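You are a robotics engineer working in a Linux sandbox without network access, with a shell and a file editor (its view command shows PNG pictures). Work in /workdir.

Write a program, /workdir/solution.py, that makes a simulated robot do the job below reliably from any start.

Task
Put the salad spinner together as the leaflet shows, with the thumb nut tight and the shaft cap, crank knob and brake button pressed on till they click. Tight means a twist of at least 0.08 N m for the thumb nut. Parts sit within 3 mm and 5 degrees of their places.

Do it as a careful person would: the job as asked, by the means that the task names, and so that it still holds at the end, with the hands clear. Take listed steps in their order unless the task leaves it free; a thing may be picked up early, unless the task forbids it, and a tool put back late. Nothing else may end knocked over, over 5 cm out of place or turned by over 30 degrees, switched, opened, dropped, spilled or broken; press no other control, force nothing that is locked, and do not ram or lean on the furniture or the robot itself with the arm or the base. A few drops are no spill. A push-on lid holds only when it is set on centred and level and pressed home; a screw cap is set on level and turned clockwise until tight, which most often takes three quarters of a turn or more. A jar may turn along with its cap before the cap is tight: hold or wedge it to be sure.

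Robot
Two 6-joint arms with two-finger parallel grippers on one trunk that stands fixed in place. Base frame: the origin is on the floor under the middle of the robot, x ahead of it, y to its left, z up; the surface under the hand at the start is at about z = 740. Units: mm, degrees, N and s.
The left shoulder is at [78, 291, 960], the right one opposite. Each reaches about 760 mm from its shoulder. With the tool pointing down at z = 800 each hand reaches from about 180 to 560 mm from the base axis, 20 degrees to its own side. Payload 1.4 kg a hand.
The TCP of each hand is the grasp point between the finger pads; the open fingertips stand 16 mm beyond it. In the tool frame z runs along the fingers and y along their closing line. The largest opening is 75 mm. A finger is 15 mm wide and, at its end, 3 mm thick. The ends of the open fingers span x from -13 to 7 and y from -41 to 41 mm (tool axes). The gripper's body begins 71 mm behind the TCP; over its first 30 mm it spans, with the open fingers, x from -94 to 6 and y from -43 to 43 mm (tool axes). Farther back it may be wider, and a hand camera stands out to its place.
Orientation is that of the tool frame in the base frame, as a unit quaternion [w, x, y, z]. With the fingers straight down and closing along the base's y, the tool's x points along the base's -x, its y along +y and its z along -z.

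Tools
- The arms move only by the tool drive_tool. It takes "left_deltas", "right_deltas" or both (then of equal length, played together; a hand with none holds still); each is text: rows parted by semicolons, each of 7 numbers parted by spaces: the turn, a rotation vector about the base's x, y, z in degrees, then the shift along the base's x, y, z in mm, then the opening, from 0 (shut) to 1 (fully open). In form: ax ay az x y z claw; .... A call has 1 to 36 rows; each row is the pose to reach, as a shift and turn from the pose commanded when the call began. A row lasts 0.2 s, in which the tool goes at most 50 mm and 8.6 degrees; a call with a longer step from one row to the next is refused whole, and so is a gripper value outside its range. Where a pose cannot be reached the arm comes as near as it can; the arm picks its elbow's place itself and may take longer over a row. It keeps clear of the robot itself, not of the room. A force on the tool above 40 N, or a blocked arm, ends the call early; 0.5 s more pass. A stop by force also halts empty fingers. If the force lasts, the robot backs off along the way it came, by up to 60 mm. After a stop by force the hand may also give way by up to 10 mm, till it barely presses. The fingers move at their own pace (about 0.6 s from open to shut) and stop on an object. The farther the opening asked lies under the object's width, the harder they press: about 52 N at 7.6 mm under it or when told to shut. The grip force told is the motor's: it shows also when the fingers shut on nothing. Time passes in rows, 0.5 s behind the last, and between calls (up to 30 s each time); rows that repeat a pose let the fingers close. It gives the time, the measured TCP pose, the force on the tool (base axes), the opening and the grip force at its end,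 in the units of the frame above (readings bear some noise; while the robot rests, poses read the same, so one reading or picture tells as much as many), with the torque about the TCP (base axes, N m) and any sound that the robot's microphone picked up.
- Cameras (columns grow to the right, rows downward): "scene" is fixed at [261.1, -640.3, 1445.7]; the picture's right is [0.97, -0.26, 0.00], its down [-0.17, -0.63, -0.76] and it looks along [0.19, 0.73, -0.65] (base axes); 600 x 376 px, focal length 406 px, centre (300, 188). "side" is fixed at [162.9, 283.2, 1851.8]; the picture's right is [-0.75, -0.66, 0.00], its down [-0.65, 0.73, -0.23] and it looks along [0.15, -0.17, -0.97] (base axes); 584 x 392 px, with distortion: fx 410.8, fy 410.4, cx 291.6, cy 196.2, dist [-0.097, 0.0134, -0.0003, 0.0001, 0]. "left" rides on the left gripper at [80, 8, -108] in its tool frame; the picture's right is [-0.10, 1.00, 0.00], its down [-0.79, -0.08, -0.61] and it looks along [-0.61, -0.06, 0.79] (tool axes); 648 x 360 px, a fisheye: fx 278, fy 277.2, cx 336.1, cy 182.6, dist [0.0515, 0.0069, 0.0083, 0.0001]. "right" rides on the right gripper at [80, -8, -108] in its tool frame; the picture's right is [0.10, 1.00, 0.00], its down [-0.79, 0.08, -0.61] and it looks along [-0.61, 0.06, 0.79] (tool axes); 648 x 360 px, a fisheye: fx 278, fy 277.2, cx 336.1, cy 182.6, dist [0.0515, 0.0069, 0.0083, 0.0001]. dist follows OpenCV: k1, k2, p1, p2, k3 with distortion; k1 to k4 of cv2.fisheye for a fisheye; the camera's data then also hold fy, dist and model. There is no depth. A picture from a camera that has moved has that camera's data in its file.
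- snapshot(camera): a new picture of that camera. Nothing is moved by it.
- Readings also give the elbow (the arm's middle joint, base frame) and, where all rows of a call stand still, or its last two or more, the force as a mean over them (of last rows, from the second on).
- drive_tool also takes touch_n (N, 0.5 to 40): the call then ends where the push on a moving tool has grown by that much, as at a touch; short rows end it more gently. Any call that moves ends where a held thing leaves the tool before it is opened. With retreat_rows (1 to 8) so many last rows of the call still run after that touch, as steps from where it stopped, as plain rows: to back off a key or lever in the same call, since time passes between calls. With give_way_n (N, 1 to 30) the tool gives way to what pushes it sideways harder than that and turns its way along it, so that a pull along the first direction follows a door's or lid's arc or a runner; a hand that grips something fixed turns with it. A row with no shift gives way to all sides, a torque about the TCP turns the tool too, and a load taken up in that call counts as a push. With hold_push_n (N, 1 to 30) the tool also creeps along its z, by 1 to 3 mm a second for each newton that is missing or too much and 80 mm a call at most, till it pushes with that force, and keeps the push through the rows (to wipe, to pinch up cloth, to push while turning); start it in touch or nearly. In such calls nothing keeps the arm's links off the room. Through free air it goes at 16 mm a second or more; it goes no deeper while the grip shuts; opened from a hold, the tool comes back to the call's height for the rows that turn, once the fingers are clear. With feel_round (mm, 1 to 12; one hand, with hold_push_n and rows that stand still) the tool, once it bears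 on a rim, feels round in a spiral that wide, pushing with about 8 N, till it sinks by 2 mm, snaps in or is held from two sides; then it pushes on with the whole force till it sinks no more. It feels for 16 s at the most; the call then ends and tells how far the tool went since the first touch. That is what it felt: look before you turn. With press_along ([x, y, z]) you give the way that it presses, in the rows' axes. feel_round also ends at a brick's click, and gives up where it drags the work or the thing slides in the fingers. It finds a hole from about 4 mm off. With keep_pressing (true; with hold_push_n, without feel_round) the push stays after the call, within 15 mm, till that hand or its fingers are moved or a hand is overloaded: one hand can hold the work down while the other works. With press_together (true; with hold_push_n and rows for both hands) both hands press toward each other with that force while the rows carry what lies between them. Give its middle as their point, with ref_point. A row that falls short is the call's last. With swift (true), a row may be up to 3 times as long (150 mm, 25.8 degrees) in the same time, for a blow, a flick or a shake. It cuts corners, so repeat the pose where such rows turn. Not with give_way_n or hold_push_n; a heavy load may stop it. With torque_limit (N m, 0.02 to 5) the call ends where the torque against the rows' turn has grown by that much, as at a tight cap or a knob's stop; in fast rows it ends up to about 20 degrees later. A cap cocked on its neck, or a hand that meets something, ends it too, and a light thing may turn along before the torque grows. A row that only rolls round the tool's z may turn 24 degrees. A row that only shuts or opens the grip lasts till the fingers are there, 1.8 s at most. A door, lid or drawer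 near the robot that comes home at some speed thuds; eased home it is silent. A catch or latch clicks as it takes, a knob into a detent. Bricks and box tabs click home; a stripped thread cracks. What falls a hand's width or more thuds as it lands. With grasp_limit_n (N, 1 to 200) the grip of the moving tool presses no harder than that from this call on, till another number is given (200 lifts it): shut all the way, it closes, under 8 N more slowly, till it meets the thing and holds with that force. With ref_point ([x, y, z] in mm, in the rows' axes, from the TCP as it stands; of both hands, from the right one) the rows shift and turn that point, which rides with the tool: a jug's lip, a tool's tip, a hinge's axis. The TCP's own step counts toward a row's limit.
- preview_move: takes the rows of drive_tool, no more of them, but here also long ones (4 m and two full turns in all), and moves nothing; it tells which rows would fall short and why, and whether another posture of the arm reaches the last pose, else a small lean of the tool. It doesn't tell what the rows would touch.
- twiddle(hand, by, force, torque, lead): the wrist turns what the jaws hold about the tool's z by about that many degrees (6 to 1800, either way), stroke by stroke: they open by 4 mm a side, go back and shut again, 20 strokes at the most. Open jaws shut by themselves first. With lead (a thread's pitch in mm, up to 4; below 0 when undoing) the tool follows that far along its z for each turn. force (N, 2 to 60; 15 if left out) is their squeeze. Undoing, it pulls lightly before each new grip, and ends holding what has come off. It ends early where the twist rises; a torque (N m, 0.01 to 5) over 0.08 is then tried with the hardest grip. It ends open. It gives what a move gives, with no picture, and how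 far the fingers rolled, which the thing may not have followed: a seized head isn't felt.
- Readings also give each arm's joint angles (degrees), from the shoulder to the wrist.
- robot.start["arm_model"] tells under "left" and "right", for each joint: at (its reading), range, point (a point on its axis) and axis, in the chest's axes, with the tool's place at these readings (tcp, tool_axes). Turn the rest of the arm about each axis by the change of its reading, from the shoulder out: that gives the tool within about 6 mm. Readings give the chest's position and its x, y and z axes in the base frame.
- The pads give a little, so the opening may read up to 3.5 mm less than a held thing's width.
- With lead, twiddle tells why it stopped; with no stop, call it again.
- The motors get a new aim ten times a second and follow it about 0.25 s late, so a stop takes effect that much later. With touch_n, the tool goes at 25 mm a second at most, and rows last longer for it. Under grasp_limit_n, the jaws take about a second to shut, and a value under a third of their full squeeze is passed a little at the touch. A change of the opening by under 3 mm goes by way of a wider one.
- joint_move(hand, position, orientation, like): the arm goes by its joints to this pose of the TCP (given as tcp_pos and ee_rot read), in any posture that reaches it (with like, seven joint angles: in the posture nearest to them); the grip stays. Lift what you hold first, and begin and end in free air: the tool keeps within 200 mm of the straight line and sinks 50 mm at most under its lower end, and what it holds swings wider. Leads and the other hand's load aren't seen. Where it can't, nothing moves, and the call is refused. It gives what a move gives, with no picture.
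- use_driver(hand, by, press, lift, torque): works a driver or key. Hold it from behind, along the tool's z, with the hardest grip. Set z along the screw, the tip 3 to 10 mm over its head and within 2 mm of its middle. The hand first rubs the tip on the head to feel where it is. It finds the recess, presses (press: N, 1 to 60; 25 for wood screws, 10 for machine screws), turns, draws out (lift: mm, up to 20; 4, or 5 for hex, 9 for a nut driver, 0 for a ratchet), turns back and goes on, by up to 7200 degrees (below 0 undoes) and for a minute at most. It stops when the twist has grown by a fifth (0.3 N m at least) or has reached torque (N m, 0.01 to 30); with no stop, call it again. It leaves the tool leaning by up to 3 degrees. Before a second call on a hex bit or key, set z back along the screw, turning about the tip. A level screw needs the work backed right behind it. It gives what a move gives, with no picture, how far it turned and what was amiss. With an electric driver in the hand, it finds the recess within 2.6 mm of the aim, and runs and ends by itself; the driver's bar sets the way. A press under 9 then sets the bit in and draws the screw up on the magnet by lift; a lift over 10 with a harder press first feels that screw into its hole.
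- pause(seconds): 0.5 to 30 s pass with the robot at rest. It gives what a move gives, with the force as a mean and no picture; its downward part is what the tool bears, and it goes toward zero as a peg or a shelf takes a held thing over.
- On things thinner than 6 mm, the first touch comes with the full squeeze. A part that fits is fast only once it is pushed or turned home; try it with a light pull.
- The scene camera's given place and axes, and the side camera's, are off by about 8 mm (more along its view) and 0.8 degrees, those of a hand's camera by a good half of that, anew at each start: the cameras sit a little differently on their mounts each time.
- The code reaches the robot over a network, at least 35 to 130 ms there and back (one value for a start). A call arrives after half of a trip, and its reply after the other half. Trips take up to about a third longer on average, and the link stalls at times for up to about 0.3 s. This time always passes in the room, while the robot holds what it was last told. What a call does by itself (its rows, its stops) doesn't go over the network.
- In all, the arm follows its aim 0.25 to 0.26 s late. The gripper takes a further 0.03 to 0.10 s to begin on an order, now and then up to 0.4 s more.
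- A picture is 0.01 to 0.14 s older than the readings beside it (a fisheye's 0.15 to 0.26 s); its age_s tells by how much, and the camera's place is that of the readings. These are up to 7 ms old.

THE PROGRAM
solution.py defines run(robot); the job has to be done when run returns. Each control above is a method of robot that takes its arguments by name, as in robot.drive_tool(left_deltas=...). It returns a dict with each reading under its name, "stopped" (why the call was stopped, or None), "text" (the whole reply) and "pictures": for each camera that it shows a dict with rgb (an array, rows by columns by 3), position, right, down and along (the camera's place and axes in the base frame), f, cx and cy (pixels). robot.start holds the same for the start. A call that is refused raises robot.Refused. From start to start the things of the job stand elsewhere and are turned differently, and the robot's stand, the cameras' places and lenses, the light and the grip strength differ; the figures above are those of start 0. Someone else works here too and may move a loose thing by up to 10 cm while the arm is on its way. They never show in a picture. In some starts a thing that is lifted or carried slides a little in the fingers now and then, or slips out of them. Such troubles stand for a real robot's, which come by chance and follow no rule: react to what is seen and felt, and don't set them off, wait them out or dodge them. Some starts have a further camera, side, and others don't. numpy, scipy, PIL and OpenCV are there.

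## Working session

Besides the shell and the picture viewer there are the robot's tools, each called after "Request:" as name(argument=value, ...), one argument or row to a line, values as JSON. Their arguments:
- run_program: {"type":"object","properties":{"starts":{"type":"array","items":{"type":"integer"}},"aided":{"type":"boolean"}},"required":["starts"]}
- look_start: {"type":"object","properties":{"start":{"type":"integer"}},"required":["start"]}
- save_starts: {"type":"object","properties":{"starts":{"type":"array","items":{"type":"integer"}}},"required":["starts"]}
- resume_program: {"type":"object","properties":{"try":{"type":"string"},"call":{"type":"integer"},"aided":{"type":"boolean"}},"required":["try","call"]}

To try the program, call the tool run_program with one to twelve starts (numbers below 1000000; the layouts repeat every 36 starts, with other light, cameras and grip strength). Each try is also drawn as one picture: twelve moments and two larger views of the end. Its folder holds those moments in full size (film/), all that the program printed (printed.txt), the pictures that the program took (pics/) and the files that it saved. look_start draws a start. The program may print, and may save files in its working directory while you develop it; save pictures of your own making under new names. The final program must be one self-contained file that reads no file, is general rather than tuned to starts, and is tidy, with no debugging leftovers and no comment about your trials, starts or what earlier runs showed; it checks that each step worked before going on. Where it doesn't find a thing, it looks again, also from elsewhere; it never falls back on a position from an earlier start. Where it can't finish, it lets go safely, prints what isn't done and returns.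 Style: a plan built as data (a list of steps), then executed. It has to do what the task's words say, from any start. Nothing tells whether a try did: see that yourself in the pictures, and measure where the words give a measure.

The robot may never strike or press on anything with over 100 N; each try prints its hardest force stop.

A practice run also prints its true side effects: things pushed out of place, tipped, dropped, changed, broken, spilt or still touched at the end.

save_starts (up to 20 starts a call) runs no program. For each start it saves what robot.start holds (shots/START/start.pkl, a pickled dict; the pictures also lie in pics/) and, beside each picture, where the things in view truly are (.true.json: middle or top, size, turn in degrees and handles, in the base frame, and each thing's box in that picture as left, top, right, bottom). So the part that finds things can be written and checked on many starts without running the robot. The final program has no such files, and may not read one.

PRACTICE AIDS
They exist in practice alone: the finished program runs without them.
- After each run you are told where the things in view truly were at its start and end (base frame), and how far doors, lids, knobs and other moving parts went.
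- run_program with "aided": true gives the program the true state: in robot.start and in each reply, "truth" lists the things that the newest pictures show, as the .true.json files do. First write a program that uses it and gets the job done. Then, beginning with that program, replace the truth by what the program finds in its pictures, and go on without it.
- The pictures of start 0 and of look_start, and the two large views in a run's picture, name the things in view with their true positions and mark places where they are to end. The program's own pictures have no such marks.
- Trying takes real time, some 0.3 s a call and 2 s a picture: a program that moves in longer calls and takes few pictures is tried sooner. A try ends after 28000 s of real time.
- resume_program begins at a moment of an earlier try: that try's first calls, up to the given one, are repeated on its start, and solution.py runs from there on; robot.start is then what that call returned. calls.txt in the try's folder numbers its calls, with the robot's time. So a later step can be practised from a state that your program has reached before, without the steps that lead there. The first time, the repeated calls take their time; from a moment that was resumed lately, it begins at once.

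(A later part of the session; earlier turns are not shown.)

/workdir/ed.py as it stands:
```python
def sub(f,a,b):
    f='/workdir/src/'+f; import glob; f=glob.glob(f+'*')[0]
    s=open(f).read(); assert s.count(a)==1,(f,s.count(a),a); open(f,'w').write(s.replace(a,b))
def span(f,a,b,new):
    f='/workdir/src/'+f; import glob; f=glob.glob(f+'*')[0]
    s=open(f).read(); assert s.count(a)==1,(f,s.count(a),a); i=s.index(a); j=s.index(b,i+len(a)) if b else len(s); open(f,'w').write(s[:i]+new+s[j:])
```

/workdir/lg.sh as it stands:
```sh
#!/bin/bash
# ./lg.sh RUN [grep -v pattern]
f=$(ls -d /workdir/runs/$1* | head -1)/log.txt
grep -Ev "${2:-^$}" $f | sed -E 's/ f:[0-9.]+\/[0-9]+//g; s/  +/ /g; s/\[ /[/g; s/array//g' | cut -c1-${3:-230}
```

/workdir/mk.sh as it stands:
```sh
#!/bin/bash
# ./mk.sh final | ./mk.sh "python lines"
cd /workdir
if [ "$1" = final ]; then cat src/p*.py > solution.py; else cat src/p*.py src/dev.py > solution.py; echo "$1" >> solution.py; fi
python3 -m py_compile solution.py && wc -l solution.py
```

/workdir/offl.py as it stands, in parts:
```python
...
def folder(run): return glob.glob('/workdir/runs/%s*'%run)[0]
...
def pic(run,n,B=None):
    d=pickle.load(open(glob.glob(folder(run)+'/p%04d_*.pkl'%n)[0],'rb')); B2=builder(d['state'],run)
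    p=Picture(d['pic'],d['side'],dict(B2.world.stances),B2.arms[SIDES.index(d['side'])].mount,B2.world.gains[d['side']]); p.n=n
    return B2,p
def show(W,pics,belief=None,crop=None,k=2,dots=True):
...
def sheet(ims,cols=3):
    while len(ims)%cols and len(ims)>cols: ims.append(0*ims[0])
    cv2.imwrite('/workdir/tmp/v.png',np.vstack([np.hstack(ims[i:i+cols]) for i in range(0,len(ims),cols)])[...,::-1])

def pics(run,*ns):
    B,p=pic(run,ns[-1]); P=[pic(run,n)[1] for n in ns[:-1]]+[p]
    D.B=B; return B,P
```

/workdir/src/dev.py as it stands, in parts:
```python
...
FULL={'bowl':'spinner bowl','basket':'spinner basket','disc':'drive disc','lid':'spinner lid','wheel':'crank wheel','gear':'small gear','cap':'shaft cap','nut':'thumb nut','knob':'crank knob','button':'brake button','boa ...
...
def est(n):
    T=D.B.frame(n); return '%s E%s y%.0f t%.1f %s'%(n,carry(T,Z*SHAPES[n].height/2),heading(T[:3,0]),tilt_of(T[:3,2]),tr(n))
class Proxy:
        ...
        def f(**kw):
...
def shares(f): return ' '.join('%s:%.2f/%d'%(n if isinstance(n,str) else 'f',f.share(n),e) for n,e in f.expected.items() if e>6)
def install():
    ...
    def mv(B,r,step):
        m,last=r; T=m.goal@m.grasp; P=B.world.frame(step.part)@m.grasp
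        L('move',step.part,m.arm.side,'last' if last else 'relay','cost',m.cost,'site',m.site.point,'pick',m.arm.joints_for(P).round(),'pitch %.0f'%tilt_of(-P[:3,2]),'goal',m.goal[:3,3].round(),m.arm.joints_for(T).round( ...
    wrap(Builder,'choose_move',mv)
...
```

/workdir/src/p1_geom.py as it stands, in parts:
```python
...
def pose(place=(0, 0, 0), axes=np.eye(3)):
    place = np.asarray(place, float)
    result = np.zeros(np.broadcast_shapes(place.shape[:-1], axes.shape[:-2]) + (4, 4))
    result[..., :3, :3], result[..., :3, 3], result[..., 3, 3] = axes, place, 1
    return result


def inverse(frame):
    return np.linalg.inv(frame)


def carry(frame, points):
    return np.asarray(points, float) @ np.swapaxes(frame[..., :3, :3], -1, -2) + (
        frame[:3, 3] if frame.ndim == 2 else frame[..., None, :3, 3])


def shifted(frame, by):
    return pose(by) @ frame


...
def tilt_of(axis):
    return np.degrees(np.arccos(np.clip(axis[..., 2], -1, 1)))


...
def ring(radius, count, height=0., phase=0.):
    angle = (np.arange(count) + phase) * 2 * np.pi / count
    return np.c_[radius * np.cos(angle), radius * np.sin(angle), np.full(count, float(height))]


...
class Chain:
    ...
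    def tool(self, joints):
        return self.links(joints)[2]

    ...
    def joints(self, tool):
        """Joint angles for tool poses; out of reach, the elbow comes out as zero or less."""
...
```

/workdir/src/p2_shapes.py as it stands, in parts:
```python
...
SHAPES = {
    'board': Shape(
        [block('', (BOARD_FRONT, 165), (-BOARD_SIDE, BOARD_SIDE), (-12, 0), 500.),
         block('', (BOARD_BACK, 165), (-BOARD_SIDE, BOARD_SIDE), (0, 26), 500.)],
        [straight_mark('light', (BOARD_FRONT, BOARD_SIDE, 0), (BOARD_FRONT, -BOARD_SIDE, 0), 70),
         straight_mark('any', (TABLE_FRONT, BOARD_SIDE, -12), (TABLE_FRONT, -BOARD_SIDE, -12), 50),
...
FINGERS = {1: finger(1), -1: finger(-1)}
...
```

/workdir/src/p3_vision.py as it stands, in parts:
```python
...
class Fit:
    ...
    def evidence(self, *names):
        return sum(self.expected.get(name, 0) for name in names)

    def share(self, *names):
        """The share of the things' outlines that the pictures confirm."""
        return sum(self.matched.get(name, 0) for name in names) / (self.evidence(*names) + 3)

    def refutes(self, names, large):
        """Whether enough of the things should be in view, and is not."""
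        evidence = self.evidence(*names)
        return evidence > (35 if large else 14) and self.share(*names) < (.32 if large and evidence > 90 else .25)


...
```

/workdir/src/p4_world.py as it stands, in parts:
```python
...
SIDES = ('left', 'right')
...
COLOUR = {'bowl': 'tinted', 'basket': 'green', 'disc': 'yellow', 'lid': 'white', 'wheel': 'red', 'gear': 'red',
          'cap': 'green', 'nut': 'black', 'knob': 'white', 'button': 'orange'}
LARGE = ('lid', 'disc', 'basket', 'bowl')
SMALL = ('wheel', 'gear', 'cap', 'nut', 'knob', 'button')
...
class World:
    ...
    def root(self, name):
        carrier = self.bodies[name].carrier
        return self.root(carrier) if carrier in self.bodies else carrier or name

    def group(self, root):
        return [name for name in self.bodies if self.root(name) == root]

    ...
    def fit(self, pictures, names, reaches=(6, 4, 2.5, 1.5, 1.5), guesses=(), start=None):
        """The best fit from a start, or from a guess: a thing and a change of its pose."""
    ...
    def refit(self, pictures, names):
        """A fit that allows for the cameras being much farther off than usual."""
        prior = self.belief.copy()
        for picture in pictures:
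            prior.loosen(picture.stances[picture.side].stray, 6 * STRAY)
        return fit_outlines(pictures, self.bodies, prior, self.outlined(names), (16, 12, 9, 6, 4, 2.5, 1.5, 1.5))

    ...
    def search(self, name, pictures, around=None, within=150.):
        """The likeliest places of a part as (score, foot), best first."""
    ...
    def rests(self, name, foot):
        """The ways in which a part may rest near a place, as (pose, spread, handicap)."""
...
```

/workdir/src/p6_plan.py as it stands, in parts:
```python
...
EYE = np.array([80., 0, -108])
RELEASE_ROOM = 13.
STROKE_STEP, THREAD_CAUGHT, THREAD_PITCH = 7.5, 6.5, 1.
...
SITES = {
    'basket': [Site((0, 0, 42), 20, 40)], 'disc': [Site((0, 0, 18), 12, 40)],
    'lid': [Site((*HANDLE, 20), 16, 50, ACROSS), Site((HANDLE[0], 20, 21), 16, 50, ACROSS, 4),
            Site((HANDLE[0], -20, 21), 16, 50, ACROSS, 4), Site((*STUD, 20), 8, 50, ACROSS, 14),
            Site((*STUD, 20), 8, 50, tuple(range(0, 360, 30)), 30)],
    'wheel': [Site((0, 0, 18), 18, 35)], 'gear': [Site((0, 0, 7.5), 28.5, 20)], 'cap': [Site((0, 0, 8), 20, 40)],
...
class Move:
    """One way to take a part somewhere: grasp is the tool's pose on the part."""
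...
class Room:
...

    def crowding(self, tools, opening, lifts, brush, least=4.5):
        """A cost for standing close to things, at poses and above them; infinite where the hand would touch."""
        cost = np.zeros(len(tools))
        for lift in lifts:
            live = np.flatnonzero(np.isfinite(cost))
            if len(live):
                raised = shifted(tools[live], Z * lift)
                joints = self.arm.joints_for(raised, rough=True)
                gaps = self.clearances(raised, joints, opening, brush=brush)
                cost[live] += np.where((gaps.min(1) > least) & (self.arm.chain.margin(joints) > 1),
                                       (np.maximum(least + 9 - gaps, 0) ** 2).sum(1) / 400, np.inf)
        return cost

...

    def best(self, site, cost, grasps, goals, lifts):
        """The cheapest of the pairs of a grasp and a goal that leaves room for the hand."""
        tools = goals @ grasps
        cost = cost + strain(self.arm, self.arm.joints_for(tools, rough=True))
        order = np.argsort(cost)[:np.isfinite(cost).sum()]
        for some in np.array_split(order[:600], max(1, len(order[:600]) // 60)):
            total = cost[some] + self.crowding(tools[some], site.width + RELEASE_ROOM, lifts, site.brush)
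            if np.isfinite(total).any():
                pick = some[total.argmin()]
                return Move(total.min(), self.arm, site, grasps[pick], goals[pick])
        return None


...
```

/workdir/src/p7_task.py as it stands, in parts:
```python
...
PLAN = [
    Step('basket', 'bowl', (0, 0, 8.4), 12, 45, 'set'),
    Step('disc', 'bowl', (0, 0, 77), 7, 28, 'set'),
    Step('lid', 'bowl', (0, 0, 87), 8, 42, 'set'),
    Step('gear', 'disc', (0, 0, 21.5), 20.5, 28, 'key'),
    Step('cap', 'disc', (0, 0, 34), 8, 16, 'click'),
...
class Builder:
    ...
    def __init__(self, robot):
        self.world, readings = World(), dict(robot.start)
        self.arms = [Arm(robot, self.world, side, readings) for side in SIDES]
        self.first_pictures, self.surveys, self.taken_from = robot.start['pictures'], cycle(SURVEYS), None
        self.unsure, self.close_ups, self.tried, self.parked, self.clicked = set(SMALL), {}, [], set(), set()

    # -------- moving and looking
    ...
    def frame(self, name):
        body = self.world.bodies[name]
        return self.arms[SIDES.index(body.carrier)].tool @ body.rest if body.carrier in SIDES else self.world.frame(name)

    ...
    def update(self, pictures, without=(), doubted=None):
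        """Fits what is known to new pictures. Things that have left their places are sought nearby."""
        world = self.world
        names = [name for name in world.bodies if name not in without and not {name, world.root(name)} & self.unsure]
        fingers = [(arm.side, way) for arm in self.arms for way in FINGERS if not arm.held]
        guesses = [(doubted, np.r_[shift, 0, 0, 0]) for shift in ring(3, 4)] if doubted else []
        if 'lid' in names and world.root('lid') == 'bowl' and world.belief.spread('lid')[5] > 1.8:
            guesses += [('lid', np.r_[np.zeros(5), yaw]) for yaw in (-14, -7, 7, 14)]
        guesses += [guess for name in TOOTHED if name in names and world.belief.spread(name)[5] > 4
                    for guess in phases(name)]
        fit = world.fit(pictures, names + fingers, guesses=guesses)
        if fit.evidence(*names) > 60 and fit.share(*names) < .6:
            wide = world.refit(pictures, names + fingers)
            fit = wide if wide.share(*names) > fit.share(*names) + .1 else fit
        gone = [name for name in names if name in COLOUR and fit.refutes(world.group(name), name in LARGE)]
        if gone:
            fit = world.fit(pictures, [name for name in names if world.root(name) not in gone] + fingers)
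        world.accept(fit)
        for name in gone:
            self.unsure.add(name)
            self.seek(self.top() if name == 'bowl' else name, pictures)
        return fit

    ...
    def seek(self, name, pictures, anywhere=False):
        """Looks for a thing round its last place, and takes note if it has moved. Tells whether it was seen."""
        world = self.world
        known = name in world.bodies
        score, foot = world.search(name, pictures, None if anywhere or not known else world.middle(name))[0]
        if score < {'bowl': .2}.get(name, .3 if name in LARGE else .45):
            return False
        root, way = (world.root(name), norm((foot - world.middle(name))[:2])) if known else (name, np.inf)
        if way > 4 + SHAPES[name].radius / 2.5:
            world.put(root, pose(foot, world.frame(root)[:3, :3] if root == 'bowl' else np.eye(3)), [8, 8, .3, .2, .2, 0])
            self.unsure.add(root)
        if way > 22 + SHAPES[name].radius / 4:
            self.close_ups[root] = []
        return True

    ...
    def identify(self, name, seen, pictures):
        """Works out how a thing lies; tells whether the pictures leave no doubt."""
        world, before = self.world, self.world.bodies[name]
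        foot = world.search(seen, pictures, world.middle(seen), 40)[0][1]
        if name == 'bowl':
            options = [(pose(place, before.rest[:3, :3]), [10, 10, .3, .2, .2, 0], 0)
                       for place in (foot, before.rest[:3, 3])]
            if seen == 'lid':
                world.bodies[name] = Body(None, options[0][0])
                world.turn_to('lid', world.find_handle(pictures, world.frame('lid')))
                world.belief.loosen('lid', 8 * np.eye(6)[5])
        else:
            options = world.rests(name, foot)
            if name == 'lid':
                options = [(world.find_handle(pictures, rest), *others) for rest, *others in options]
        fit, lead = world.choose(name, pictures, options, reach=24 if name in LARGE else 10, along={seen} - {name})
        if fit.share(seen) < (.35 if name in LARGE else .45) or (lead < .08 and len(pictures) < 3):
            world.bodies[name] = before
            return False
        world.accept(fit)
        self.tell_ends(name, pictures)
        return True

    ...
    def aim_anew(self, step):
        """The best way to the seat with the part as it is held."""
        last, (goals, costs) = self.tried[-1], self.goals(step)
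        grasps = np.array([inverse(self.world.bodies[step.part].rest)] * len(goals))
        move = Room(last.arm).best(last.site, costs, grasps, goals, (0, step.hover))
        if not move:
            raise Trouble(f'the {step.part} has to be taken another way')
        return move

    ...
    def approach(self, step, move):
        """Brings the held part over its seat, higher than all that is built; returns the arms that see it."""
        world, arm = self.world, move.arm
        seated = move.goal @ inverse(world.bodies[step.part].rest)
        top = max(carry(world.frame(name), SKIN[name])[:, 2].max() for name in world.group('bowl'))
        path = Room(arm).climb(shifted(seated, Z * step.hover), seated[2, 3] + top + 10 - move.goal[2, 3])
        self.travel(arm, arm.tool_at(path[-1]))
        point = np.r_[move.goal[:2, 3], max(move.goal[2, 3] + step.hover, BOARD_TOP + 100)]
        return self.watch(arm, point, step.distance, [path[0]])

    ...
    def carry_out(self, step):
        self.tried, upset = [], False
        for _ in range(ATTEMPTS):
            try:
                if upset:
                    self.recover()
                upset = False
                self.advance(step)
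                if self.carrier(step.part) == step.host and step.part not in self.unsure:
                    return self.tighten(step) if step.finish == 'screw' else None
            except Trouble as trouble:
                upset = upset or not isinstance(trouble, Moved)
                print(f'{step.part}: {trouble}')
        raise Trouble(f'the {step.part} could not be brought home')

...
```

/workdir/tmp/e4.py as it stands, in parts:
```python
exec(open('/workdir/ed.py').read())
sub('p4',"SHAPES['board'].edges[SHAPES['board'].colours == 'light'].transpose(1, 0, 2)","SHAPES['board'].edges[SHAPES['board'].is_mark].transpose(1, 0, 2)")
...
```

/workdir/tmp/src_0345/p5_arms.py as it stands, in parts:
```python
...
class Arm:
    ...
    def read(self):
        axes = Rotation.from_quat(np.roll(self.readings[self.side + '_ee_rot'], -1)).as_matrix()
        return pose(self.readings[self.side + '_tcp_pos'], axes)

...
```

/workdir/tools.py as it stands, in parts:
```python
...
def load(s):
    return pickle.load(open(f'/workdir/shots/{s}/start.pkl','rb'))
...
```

```bash
cd /workdir && ./lg.sh 032 "checkpoint" 230 | grep -v "^ \|Traceback" | tail -n +151 | head -70; python3 - <<'E'
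exec(open('/workdir/offl.py').read())
import re
ims=[]
ns=sorted(int(re.search(r'p(\d{4})',f).group(1)) for f in glob.glob('/workdir/runs/032*/p0*'))
print(ns[-6:])
for n in [38,39,44,45]+ns[-2:]:
    B,p=pic('032',n); ims+=show(B.world,[p],k=1.4)
sheet(ims,2)
E
```

```text
[211 533s] search bowl 1 [(0.58, ([640., 64., 752.])), (0.12, ([535., -2., 752.]))]
[213 536s] update ['r'] lid:0.79/79 disc:0.87/108 board:0.85/31
[213 536s] search bowl 1 [(0.58, ([640., 64., 752.])), (0.12, ([547., -20., 752.]))]
[213 537s] choose bowl 0.89 lead 0.89
[213 537s] located bowl E[638.4 61.8 799.7] y0 t0.1 T[642, 62, 799] y-90 t0
[222 565s] watch 2 [536.2 -47.8 939.1] [23. 27. 92. 10. 69. -14.]
[224 568s] update ['l', 'r'] lid:0.83/156 bowl:0.42/134 board:0.81/45 disc:0.85/88
[224 568s] in hand basket E[631.3 60.6 885.5] y-23 t1.3 T[635, 60, 884] y93 t2 miss [-7.9 -0.9 87.1] | bowl E[638.6 61.8 799.7] y-0 t0.2 T[642, 62, 799] y-90 t0
[227 576s] settled [-0.4 -0.2 -1.4] trim [-0.02 -0.2 -1.5 0.19 0.14 0.03]
[229 579s] update ['l', 'r'] lid:0.84/153 bowl:0.34/95 board:0.77/43 disc:0.80/85
[229 579s] in hand basket E[639.1 63.1 841. ] y-23 t1.4 T[642, 63, 840] y93 t1 miss [-0.2 1.5 42.7] | bowl E[638.5 61.8 799.7] y-0 t0.2 T[642, 62, 799] y-90 t0
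[230 583s] settled [-0.2 0.4 0.4] trim [-0.02 -0.2 -1.5 0.19 0.14 0.03]
[232 592s] press 3 {} off [0.5 -0.3 0.7] F [0.3, 0.6, 2.0] w 19.80 T[642, 61, 798] y93 t0
[237 601s] update ['l', 'r'] lid:0.83/153 board:0.79/43 disc:0.84/78
[237 602s] choose basket 0.71 lead 0.71
[237 602s] checked bowl basket E[638.4 61.8 798.3] y-23 t0.2 T[642, 62, 798] y93 t0
[237 602s] move disc left last cost 4.52 site (0, 0, 18) pick [-12. 32. 122. -9. 112. 24.] pitch 41 goal [639. 62. 829.] [22. 61. 49. 30. 90. -2.] pitch 42 tilt 0 yaw -68
[243 619s] update ['l'] disc:0.84/88 board:0.65/8
[245 623s] settled [-0.2 0.2 0.1] trim [-0.07 -0.16 -0.26 0.21 -0.15 -0.04]
[247 628s] fingers 0 11.10 tool [463.1 433.3 781.1]
[248 631s] took disc E[466.8 436.7 824.6] y-0 t1.2 T[469, 437, 822] y177 t1 w 11.10
[253 652s] watch 2 [546.2 -92.3 1006.9] [23. 43. 41. 62. 91. 8.]
[255 655s] update ['l', 'r'] lid:0.83/240 basket:0.78/104 board:0.88/28
[255 655s] in hand disc E[635.2 62.1 876.7] y-68 t0.4 T[639, 62, 876] y108 t0 miss [-3.6 0.5 26.6] | bowl E[638.6 61.6 799.7] y-0 t0.2 T[642, 62, 799] y-90 t0
[259 669s] settled [0. -0. 1.4] trim [-0.08 -0.69 0.81 -1.41 -0.02 0.19]
[261 672s] update ['l', 'r'] lid:0.83/241 basket:0.81/106 board:0.88/28
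[261 672s] in hand disc E[638.7 61.7 879.2] y-68 t0.3 T[642, 61, 879] y108 t0 miss [-0. -0.1 29. ] | bowl E[638.7 61.7 799.7] y-0 t0.1 T[642, 62, 799] y-90 t0
[263 682s] press 3 {} off [1.3 -1.2 -0.4] F [1.5, -0.3, 3.4] w 11.10 T[644, 61, 850] y109 t0
[268 690s] update ['l', 'r'] lid:0.83/258 basket:0.65/135 board:0.87/30
[268 690s] choose disc 0.74 lead 0.75
[268 690s] checked bowl disc E[640.3 61.4 850.2] y-68 t0.1 T[644, 61, 850] y109 t0
[268 691s] move lid right last cost 31.58 site (-45.9, -20, 21) pick [5. 47. 97. -14. 62. -20.] pitch 51 goal [640. 61. 839.] [38. 62. 48. 17. 100. 13.] pitch 51 tilt 0 yaw -68
[273 703s] update ['r'] lid:0.80/174 disc:0.60/42 basket:0.84/88 board:0.75/39
[274 706s] settled [-0.6 -0.6 -1.7] trim [0. 0. 0. 0. 0. 0.]
[276 710s] fingers 0 15.80 tool [599.3 -190.6 779. ]
[277 713s] took lid E[644.3 -208.9 803.6] y-52 t2.2 T[648, -209, 802] y-52 t2 w 15.80
[281 735s] watch 2 [633.5 257. 963.4] [2. 49. 44. 49. 78. -18.]
[283 738s] search disc 2 [(0.11, ([612., 62., 752.])), (0.1, ([612., 167., 752.]))]
[283 738s] update ['r', 'l'] board:0.78/16
[283 739s] TROUBLE the seat is not where it was
[289 759s] update ['l'] board:0.75/10
[291 764s] update ['l'] lid:0.47/48 board:0.77/40
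[291 764s] choose bowl 0.00 lead 0.68
[291 764s] located bowl E[639.9 59.2 800. ] y-0 t0.5 T[642, 62, 799] y-90 t0
[299 800s] watch 2 [634. 254.2 963.5] [2. 50. 43. 50. 77. -18.]
[301 803s] search disc 2 [(0.1, ([623., 153., 752.])), (0.09, ([587., 27., 752.]))]
[301 803s] update ['r', 'l'] board:0.72/11
[301 803s] TROUBLE the seat is not where it was
RuntimeError: too many troubles
[301 803s] END pics 75 cpu 45.40
[282, 283, 289, 291, 300, 301]
```

View /workdir/tmp/v.png

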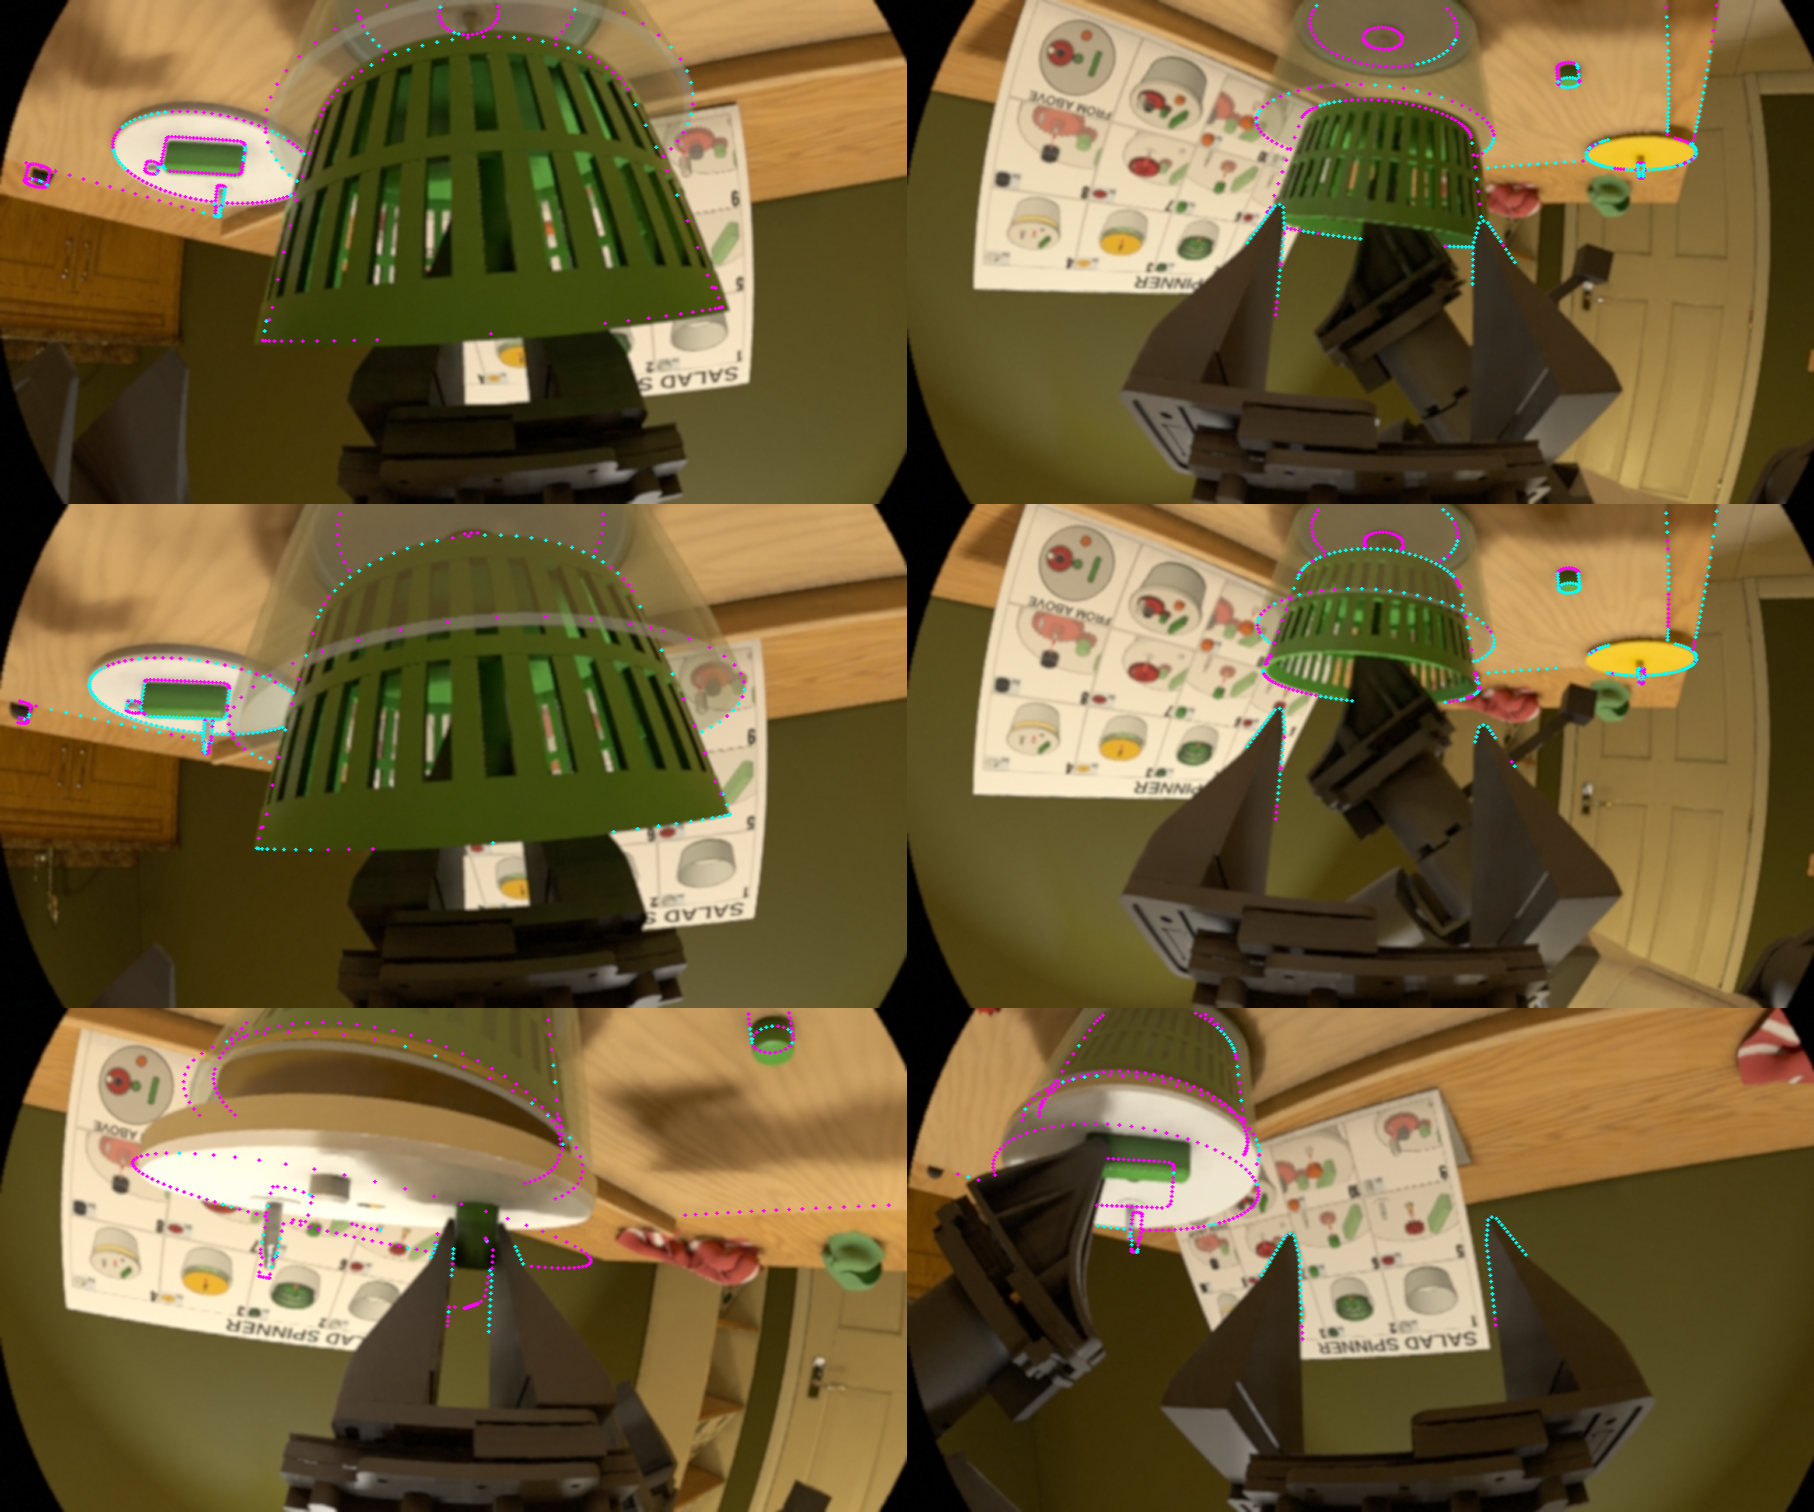

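```bash
cd /workdir && cat > tmp/t8.py <<'E'
import pickle,glob,sys,numpy as np
run,name,side,a,b=sys.argv[1:6]
for n,ctl,kw,r in pickle.load(open(glob.glob('runs/%s*/calls.pkl'%run)[0],'rb')):
    if int(a)<=n<=int(b):
        t=[x for x in r.get('truth',[]) if name in x['name']]
        rows=[v.count(';')+1 for k,v in kw.items() if 'deltas' in k]
        print(n,ctl[:5],[k[0] for k in kw if 'deltas' in k],rows,'t%.1f'%r['time'],r[side+'_tcp_pos'],'F',r[side+'_contact_force'],'w',r[side+'_width'],r[side+'_grip_force'],t and (t[0]['centre'],t[0]['yaw'],t[0]['tilt']))
E
python3 tmp/t8.py 032 lid right 274 301; python3 tmp/t8.py 030 lid right 106 111;  python3 tmp/t8.py 029 lid right 89 100
```

```text
274 drive ['r'] [9] t557.5 [602.8, -190.7, 818.9] F [-0.3, -0.7, 0.3] w 36.1 0.0 ([655.0, -208.0, 773.0], -52.0, 0)
275 drive ['r'] [4] t558.9 [601.4, -191.1, 789.5] F [0.5, 0.5, 0.4] w 36.1 0.1 ([655.0, -208.0, 773.0], -52.0, 0)
276 drive ['r'] [1] t559.8 [601.5, -189.8, 789.8] F [-0.3, -0.5, 1.0] w 15.8 54.9 ([656.0, -208.0, 773.0], -52.0, 0)
277 drive ['r'] [5] t561.4 [595.6, -189.6, 820.8] F [-0.4, -0.9, -2.7] w 15.8 54.7 ([648.0, -209.0, 802.0], -52.0, 2)
278 drive ['r'] [11] t564.2 [620.9, -82.0, 931.0] F [-2.6, -1.3, -0.7] w 15.8 54.8 ([670.0, -107.0, 910.0], -58.0, 6)
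279 drive ['r'] [10] t566.8 [592.8, 96.3, 906.3] F [8.0, 6.2, -2.0] w 15.8 55.1 ([637.0, 60.0, 883.0], -67.0, 3)
280 drive ['l'] [14] t570.2 [591.6, 97.0, 906.2] F [4.4, 3.8, -0.8] w 15.8 55.5 ([637.0, 60.0, 884.0], -67.0, 3)
281 drive ['l'] [14] t573.6 [591.4, 97.6, 906.0] F [2.3, 0.9, -1.0] w 15.8 55.3 ([637.0, 60.0, 884.0], -67.0, 3)
106 drive ['r'] [5] t218.5 [630.8, -231.2, 791.1] F [0.1, -0.9, 0.7] w 28.1 0.0 ([606.0, -186.0, 773.0], -50.0, 0)
107 drive ['r'] [1] t219.4 [630.4, -231.3, 790.6] F [-1.7, 0.8, 0.3] w 7.1 55.5 ([606.0, -186.0, 773.0], -50.0, 0)
108 drive ['r'] [6] t221.2 [628.4, -232.2, 838.5] F [6.2, -1.5, -2.5] w 7.1 54.6 ([603.0, -188.0, 819.0], -50.0, 1)
109 drive ['r'] [14] t225.0 [626.4, -139.0, 962.4] F [-7.1, -0.4, -3.8] w 6.9 54.6 ([616.0, -95.0, 918.0], -70.0, 29)
110 drive ['r'] [14] t228.9 [612.7, 23.3, 924.0] F [-0.6, -0.1, 0.0] w 0.0 40.7 ([642.0, 62.0, 860.0], -84.0, 0)
111 joint [] [] t229.7 [612.3, 23.1, 922.8] F [-0.6, -0.6, -0.4] w 0.0 40.8 ([642.0, 62.0, 860.0], -84.0, 0)
89 drive ['r'] [5] t189.4 [486.9, -270.0, 784.5] F [-0.2, 0.1, 0.2] w 27.6 0.1 ([487.0, -223.0, 773.0], -90.0, 0)
90 drive ['r'] [1] t190.9 [485.6, -270.0, 783.5] F [-1.9, 0.7, 2.3] w 7.5 50.1 ([487.0, -224.0, 773.0], -90.0, 0)
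91 drive ['r'] [6] t192.7 [482.9, -270.7, 831.4] F [-0.1, 0.0, -2.1] w 7.5 50.0 ([484.0, -225.0, 820.0], -90.0, 1)
92 drive ['r'] [10] t195.4 [485.7, -178.8, 950.7] F [-4.3, -1.9, -2.2] w 7.5 49.5 ([499.0, -135.0, 938.0], -104.0, 4)
93 drive ['r'] [10] t198.0 [456.5, -21.1, 910.5] F [3.8, 2.9, -0.1] w 7.5 50.7 ([489.0, 9.0, 896.0], -127.0, 2)
94 drive ['l'] [13] t201.2 [456.4, -21.1, 910.2] F [1.4, 1.7, -0.9] w 7.5 49.9 ([489.0, 9.0, 896.0], -127.0, 2)
95 drive ['l'] [13] t204.4 [456.3, -21.0, 910.2] F [2.0, 0.5, -0.2] w 7.5 50.3 ([488.0, 9.0, 896.0], -127.0, 2)Traceback (most recent call last):
  File "/workdir/tmp/t8.py", line 7, in <module>
    print(n,ctl[:5],[k[0] for k in kw if 'deltas' in k],rows,'t%.1f'%r['time'],r[side+'_tcp_pos'],'F',r[side+'_contact_force'],'w',r[side+'_width'],r[side+'_grip_force'],t and (t[0]['centre'],t[0]['yaw'],t[0]['tilt']))
                                                                     ~^^^^^^^^
KeyError: 'time'
Traceback (most recent call last):
  File "/workdir/tmp/t8.py", line 7, in <module>
    print(n,ctl[:5],[k[0] for k in kw if 'deltas' in k],rows,'t%.1f'%r['time'],r[side+'_tcp_pos'],'F',r[side+'_contact_force'],'w',r[side+'_width'],r[side+'_grip_force'],t and (t[0]['centre'],t[0]['yaw'],t[0]['tilt']))
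                                                                     ~^^^^^^^^
KeyError: 'time'
```

```bash
cd /workdir && cat > tmp/t9.py <<'E'
exec(open('/workdir/offl.py').read())
def inhand(run,picn,name,side,a,b):
    B,p=pic(run,picn); arm=B.arms[SIDES.index(side)]
    print('model',carry(B.world.bodies[name].rest,Z*SHAPES[name].height/2))
    for n,ctl,kw,r in pickle.load(open(folder(run)+'/calls.pkl','rb')):
        if a<=n<=b and 'time' in r:
            arm.readings.update(r); t=[x for x in r.get('truth',[]) if x['name']==FULL[name]]
            if t: print(n,ctl,'tool',arm.tool[:3,3],'pitch %.0f'%tilt_of(-arm.tool[:3,2]),'roll %.1f'%np.degrees(arm.tool[2,1]),arm.joints.round(),'true in tool',carry(inverse(arm.tool),np.array(t[0]['centre'])-[3,1,0]),'tilt',t[0]['tilt'],'model tilt %.0f'%tilt_of(B.frame(name)[:3,2]),B.frame(name)[:3,3],r[side+'_contact_force'],r[side+'_torque'])
inhand('032',282,'lid','right',276,299)
E
python3 tmp/t9.py | cut -c1-260
```

```text
model [-14.9 -45.9  26. ]
276 drive_tool tool [ 598.9 -191.1  778. ] pitch 50 roll 0.0 [  5.  47.  98. -15.  63. -20.] true in tool [-16.5 -47.3  27.7] tilt 0 model tilt 0 [ 650.3 -209.4  751.6] [-0.3, -0.5, 1.0] [0.02, 0.01, 0.02]
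277 drive_tool tool [ 592.8 -191.   809.5] pitch 48 roll 1.0 [  5.  43.  97.  -6.  63. -20.] true in tool [-14.9 -46.9  26.8] tilt 2 model tilt 2 [ 643.1 -209.8  781.3] [-0.4, -0.9, -2.7] [-0.02, 0.05, 0.0]
278 drive_tool tool [618.2 -85.5 920. ] pitch 45 roll 1.0 [18. 45. 65. 23. 78. -6.] true in tool [-15.  -44.8  27.6] tilt 6 model tilt 6 [ 664.5 -110.5  889.9] [-2.6, -1.3, -0.7] [0.0, 0.05, 0.01]
279 drive_tool tool [591.2  89.9 895.2] pitch 48 roll -0.2 [ 38.  62.  40.  27. 100.  13.] true in tool [ -9.4 -44.7  29.2] tilt 3 model tilt 2 [634.9  57.9 868. ] [8.0, 6.2, -2.0] [0.05, 0.12, -0.01]
280 drive_tool tool [590.   90.6 895.1] pitch 48 roll -0.2 [ 38.  62.  41.  27. 100.  13.] true in tool [-10.8 -45.7  29.1] tilt 3 model tilt 2 [633.7  58.6 867.9] [4.4, 3.8, -0.8] [0.02, 0.09, 0.04]
281 drive_tool tool [589.8  91.2 894.9] pitch 48 roll -0.3 [ 38.  62.  40.  27. 100.  13.] true in tool [-10.8 -46.4  28.9] tilt 3 model tilt 2 [633.6  59.2 867.7] [2.3, 0.9, -1.0] [0.01, 0.05, 0.03]
284 drive_tool tool [613.  -59.4 951.6] pitch 39 roll -2.6 [25. 55. 36. 47. 98. 11.] true in tool [-12.1 -42.8  28.6] tilt 12 model tilt 12 [ 646.3 -100.6  922. ] [-1.4, 0.0, -2.4] [0.06, 0.01, -0.03]
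285 drive_tool tool [ 520.7 -379.1  979.5] pitch 23 roll -4.4 [-9. 33. 62. 60. 93.  5.] true in tool [-15.5 -40.8  27.6] tilt 29 model tilt 29 [ 522.5 -429.6  946. ] [-4.4, 2.1, -3.8] [0.03, -0.04, 0.01]
286 drive_tool tool [ 301.3 -506.4  996.8] pitch 7 roll -2.0 [-41.  13.  86.  72.  89.  -1.] true in tool [-13.5 -40.1  37.1] tilt 46 model tilt 44 [ 274.8 -545.7  958.9] [2.0, -1.4, -0.6] [0.04, -0.06, 0.01]
287 drive_tool tool [ 200.4 -498.5  999.2] pitch 0 roll 0.5 [-56.   3.  97.  77.  87.  -3.] true in tool [-14.9 -39.5  38.9] tilt 53 model tilt 51 [ 164.5 -526.6  959.3] [0.3, -0.4, -1.1] [0.03, -0.03, 0.03]
288 drive_tool tool [ 200.3 -498.5  999.2] pitch 1 roll 0.5 [-56.   4.  97.  77.  87.  -3.] true in tool [-15.1 -39.4  38.8] tilt 53 model tilt 51 [ 164.3 -526.5  959.3] [1.1, -0.2, -0.5] [-0.03, -0.01, -0.01]
290 drive_tool tool [ 200.2 -498.5  999.1] pitch 1 roll 0.5 [-56.   4.  97.  77.  87.  -3.] true in tool [-14.4 -38.7  38.7] tilt 53 model tilt 51 [ 164.2 -526.5  959.2] [0.6, -0.4, -0.7] [0.05, -0.05, -0.04]
292 drive_tool tool [ 200.5 -498.2  999.1] pitch 1 roll 0.5 [-56.   4.  97.  77.  87.  -3.] true in tool [-13.7 -39.9  38.7] tilt 53 model tilt 51 [ 164.5 -526.2  959.2] [0.0, -0.4, -1.0] [0.03, -0.04, 0.0]
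293 drive_tool tool [ 200.2 -498.4  999.1] pitch 1 roll 0.5 [-56.   4.  97.  77.  87.  -3.] true in tool [-13.8 -39.5  38.7] tilt 53 model tilt 51 [ 164.2 -526.4  959.2] [-0.6, -0.5, -0.9] [0.02, -0.03, 0.02]
294 drive_tool tool [ 334.1 -502.8  985.8] pitch 9 roll -2.5 [-37.  16.  84.  68.  89.  -2.] true in tool [-13.7 -41.2  36.2] tilt 44 model tilt 42 [ 312.1 -545.3  948.6] [1.0, -1.9, -0.1] [0.1, -0.02, 0.02]
295 drive_tool tool [ 559.4 -332.4  958.6] pitch 27 roll -6.3 [-2. 36. 63. 52. 94.  2.] true in tool [-14.9 -42.2  33.4] tilt 27 model tilt 25 [ 571.6 -383.2  927.7] [-3.1, -0.2, -3.7] [0.05, -0.03, 0.0]
296 drive_tool tool [620.4 -40.9 929.4] pitch 42 roll -6.9 [27. 54. 43. 37. 98.  4.] true in tool [-11.6 -42.4  34. ] tilt 13 model tilt 11 [659.8 -79.8 904.6] [2.1, 1.4, -0.4] [0.04, 0.09, -0.03]
297 drive_tool tool [588.3  85.8 891.4] pitch 49 roll -6.2 [ 39.  60.  45.  24. 100.   5.] true in tool [ -9.4 -45.7  35.3] tilt 7 model tilt 7 [636.1  55.8 869.1] [2.4, 3.3, -0.5] [0.03, 0.06, 0.01]
298 drive_tool tool [588.3  85.8 891.4] pitch 49 roll -6.2 [ 39.  60.  45.  24. 100.   5.] true in tool [ -9.4 -45.7  35.3] tilt 7 model tilt 7 [636.1  55.8 869.1] [2.2, 1.2, -2.4] [-0.01, 0.07, 0.01]
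299 drive_tool tool [588.2  85.8 891.4] pitch 49 roll -6.2 [ 39.  60.  45.  24. 100.   5.] true in tool [ -9.5 -45.7  35.3] tilt 7 model tilt 7 [636.   55.8 869.1] [1.1, 2.3, -1.8] [0.0, 0.05, -0.02]
```

```bash
cd /workdir && cat > tmp/t10.py <<'E'
exec(open('/workdir/offl.py').read())
def test(run,ns):
    B,P=pics(run,*ns); W=B.world; held=[n for n in W.bodies if W.bodies[n].carrier in SIDES]; G=W.group('bowl')
    names=[n for n in W.bodies if n not in held and not {n,W.root(n)}&(B.unsure-{'bowl'})]; fingers=[(a.side,w) for a in B.arms for w in FINGERS if not a.held]
    r0=W.bodies['bowl'].rest; out=[]
    for d in [0*Z]+list(ring(25,3))+list(ring(70,3,0,.5)):
        W.bodies['bowl'].rest=shifted(r0,d); f=W.fit(P,names+fingers); w=W.refit(P,names+fingers)
        out.append('%.2f %.2f/%d'%(f.share(*G),w.share(*G),f.evidence(*G)))
        if not d.any(): det=shares(f)+' || '+shares(w)
    print(run,ns,held,' | '.join(out)); print('     ',det,flush=True)
for run,ns in (('032',(38,39)),('032',(44,45)),('032',(254,255)),('032',(282,283)),('032',(300,301)),('031',(40,41)),('031',(68,69)),('031',(100,101)),('029',(96,97))): test(run,ns)
E
python3 tmp/t10.py | cut -c1-250
```

```text
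032 (38, 39) ['basket'] 0.41 0.42/151 | 0.12 0.14/137 | 0.10 0.15/141 | 0.09 0.09/152 | 0.05 0.07/163 | 0.05 0.04/101 | 0.08 0.08/128
      lid:0.81/159 bowl:0.41/151 board:0.80/45 disc:0.87/88 f:0.77/23 f:0.72/31 || lid:0.81/159 bowl:0.42/151 board:0.81/45 disc:0.86/88 f:0.81/23 f:0.72/31
032 (44, 45) ['basket'] 0.31 0.34/105 | 0.07 0.10/77 | 0.07 0.09/111 | 0.05 0.08/126 | 0.05 0.14/80 | 0.06 0.06/108 | 0.06 0.07/112
      lid:0.82/156 bowl:0.31/105 board:0.79/42 disc:0.80/71 f:0.71/11 f:0.70/31 || lid:0.82/156 bowl:0.34/105 board:0.80/42 disc:0.81/71 f:0.71/11 f:0.70/31
032 (254, 255) ['disc'] 0.78 0.79/104 | 0.17 0.20/92 | 0.11 0.13/99 | 0.12 0.16/116 | 0.16 0.20/92 | 0.10 0.09/90 | 0.13 0.14/130
      lid:0.83/240 basket:0.78/104 board:0.88/28 f:0.62/30 f:0.70/31 || lid:0.84/240 basket:0.79/103 board:0.88/28 f:0.63/30 f:0.70/31
032 (282, 283) ['lid'] 0.30 0.32/148 | 0.05 0.10/159 | 0.07 0.13/161 | 0.09 0.13/129 | 0.03 0.03/187 | 0.03 0.07/82 | 0.04 0.10/105
      disc:0.10/83 basket:0.54/65 board:0.78/15 f:0.81/31 f:0.71/31 || disc:0.11/82 basket:0.58/65 board:0.74/13 f:0.81/31 f:0.71/31
032 (300, 301) ['lid'] 0.26 0.29/162 | 0.04 0.09/173 | 0.07 0.16/171 | 0.06 0.11/144 | 0.03 0.03/216 | 0.03 0.03/103 | 0.06 0.07/119
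      disc:0.08/97 basket:0.50/65 board:0.68/11 f:0.79/31 f:0.71/31 || disc:0.12/99 basket:0.55/64 board:0.77/11 f:0.80/31 f:0.71/31
031 (40, 41) ['basket'] 0.34 0.35/129 | 0.15 0.16/115 | 0.11 0.11/127 | 0.05 0.07/119 | 0.01 0.03/126 | 0.08 0.08/121 | 0.07 0.06/104
      lid:0.78/62 bowl:0.34/129 board:0.84/60 disc:0.68/83 f:0.78/31 f:0.77/30 || lid:0.78/62 bowl:0.35/129 board:0.87/60 disc:0.69/83 f:0.78/31 f:0.77/30
031 (68, 69) ['disc'] 0.77 0.78/71 | 0.09 0.25/70 | 0.11 0.15/89 | 0.19 0.18/81 | 0.13 0.18/102 | 0.09 0.08/79 | 0.07 0.08/93
      lid:0.88/164 board:0.88/57 basket:0.77/71 f:0.80/29 f:0.84/22 || lid:0.89/164 board:0.89/57 basket:0.78/71 f:0.80/29 f:0.84/22
031 (100, 101) ['lid'] 0.41 0.49/75 | 0.08 0.40/69 | 0.09 0.31/83 | 0.12 0.13/72 | 0.10 0.14/116 | 0.04 0.03/84 | 0.06 0.04/79
      board:0.65/47 disc:0.41/40 basket:0.38/35 f:0.83/28 f:0.79/31 || board:0.77/46 disc:0.43/40 basket:0.51/34 f:0.83/28 f:0.79/31
029 (96, 97) ['lid'] 0.73 0.74/95 | 0.11 0.11/82 | 0.07 0.11/113 | 0.07 0.44/102 | 0.04 0.05/120 | 0.06 0.03/50 | 0.00 0.00/39
      basket:0.74/65 board:0.78/15 disc:0.66/30 f:0.85/31 f:0.74/31 || basket:0.73/65 board:0.78/15 disc:0.68/30 f:0.85/31 f:0.74/31
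```

```bash
cd /workdir && python3 - <<'E'
exec(open('/workdir/ed.py').read())
span('p3',"    def refutes(self, names, large):","\n\nFAINT",'''    def refutes(self, names, large, least=.22):
        """Whether enough of the things should be in view, and is not."""
        return self.evidence(*names) > (35 if large else 14) and self.share(*names) < least
''')
sub('p7',"""        gone = [name for name in names if name in COLOUR and fit.refutes(world.group(name), name in LARGE)]
""","""        gone = [name for name in names if name in COLOUR
                and fit.refutes(world.group(name), name in LARGE, .13 if name in self.missed else .22)]
        self.missed.update(gone)
""")
sub('p7',"""        self.unsure, self.close_ups, self.tried, self.parked, self.clicked = set(SMALL), {}, [], set(), set()
""","""        self.unsure, self.close_ups, self.tried = set(SMALL), {}, []
        self.parked, self.clicked, self.missed = set(), set(), set()
""")
sub('p7',"self.tried, upset = [], False","self.tried, self.missed, upset = [], set(), False")
sub('p7',"seated[2, 3] + top + 10 - move.goal[2, 3]","seated[2, 3] + top + 20 - move.goal[2, 3]")
sub('p6',"def best(self, site, cost, grasps, goals, lifts):","def best(self, site, cost, grasps, goals, lifts, least=LEAST_GAP):")
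sub('p6',"site.width + RELEASE_ROOM, lifts, site.brush)","site.width + RELEASE_ROOM, lifts, site.brush, least)")
sub('p6',"lifts, brush, least=4.5):","lifts, brush, least=LEAST_GAP):")
sub('p6',"RELEASE_ROOM = 13.","RELEASE_ROOM, LEAST_GAP = 13., 4.5")
sub('p7',"goals, (0, step.hover))\n        if not move:","goals, (0, step.hover), 0)\n        if not move:")
sub('p7',"if way > 4 + SHAPES[name].radius / 2.5:","if way > 4 + SHAPES[name].radius / (1.8 if name == 'basket' else 2.5):")
sub('p7',"if way > 22 + SHAPES[name].radius / 4:","if way > 20 + SHAPES[name].radius / 2.5:")
span('p7',"        if name == 'bowl':\n            options = [(pose(place","            if seen == 'lid':","""        places = [foot, *(foot + ring(22, 4) if seen == 'basket' else ())]
        if name in LARGE:
            places.append(np.r_[before.rest[:2, 3], foot[2]])
        if name == 'bowl':
            options = [(pose(place, before.rest[:3, :3]), [10, 10, .3, .2, .2, 0], 0) for place in places]
""")
sub('p7',"            options = world.rests(name, foot)\n","            options = [option for place in places for option in world.rests(name, place)]\n")
E
sed -n '/def identify/,/def tell_ends/p' src/p7_task.py; python3 - <<'E'
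exec(open('/workdir/offl.py').read())
import time
B,P=pics('032',63,65); install(); t=time.time(); print(B.identify('basket','basket',P),est('basket'),time.time()-t)
B,p=pic('032',52); B.unsure=set(SMALL); B.tried=[Move(0,B.arms[0],SITES['basket'][0],None,None)]; print(B.aim_anew(PLAN[0]).cost)
E
rm -f o0*.jpg
```

```text
    def identify(self, name, seen, pictures):
        """Works out how a thing lies; tells whether the pictures leave no doubt."""
        world, before = self.world, self.world.bodies[name]
        foot = world.search(seen, pictures, world.middle(seen), 40)[0][1]
        places = [foot, *(foot + ring(22, 4) if seen == 'basket' else ())]
        if name in LARGE:
            places.append(np.r_[before.rest[:2, 3], foot[2]])
        if name == 'bowl':
            options = [(pose(place, before.rest[:3, :3]), [10, 10, .3, .2, .2, 0], 0) for place in places]
            if seen == 'lid':
                world.bodies[name] = Body(None, options[0][0])
                world.turn_to('lid', world.find_handle(pictures, world.frame('lid')))
                world.belief.loosen('lid', 8 * np.eye(6)[5])
        else:
            options = [option for place in places for option in world.rests(name, place)]
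            if name == 'lid':
                options = [(world.find_handle(pictures, rest), *others) for rest, *others in options]
        fit, lead = world.choose(name, pictures, options, reach=24 if name in LARGE else 10, along={seen} - {name})
        if fit.share(seen) < (.35 if name in LARGE else .45) or (lead < .08 and len(pictures) < 3):
            world.bodies[name] = before
            return False
        world.accept(fit)
        self.tell_ends(name, pictures)
        return True

    def tell_ends(self, name, pictures):
[63 0s]   search basket 2 [(0.55, array([582., 288., 752.])), (0.0, array([390., 117., 740.]))]
[63 1s]   choose basket 0.66 lead 0.67
True basket E[557.8 283.4 790.2] y-0 t0.4 T[562, 286, 790] y-92 t0 1.108034372329712
0.12339659762377185
```

```bash
cd /workdir; ./mk.sh "MAXT=8; MAXREAL=4200"
```

```text
2309 solution.py
```

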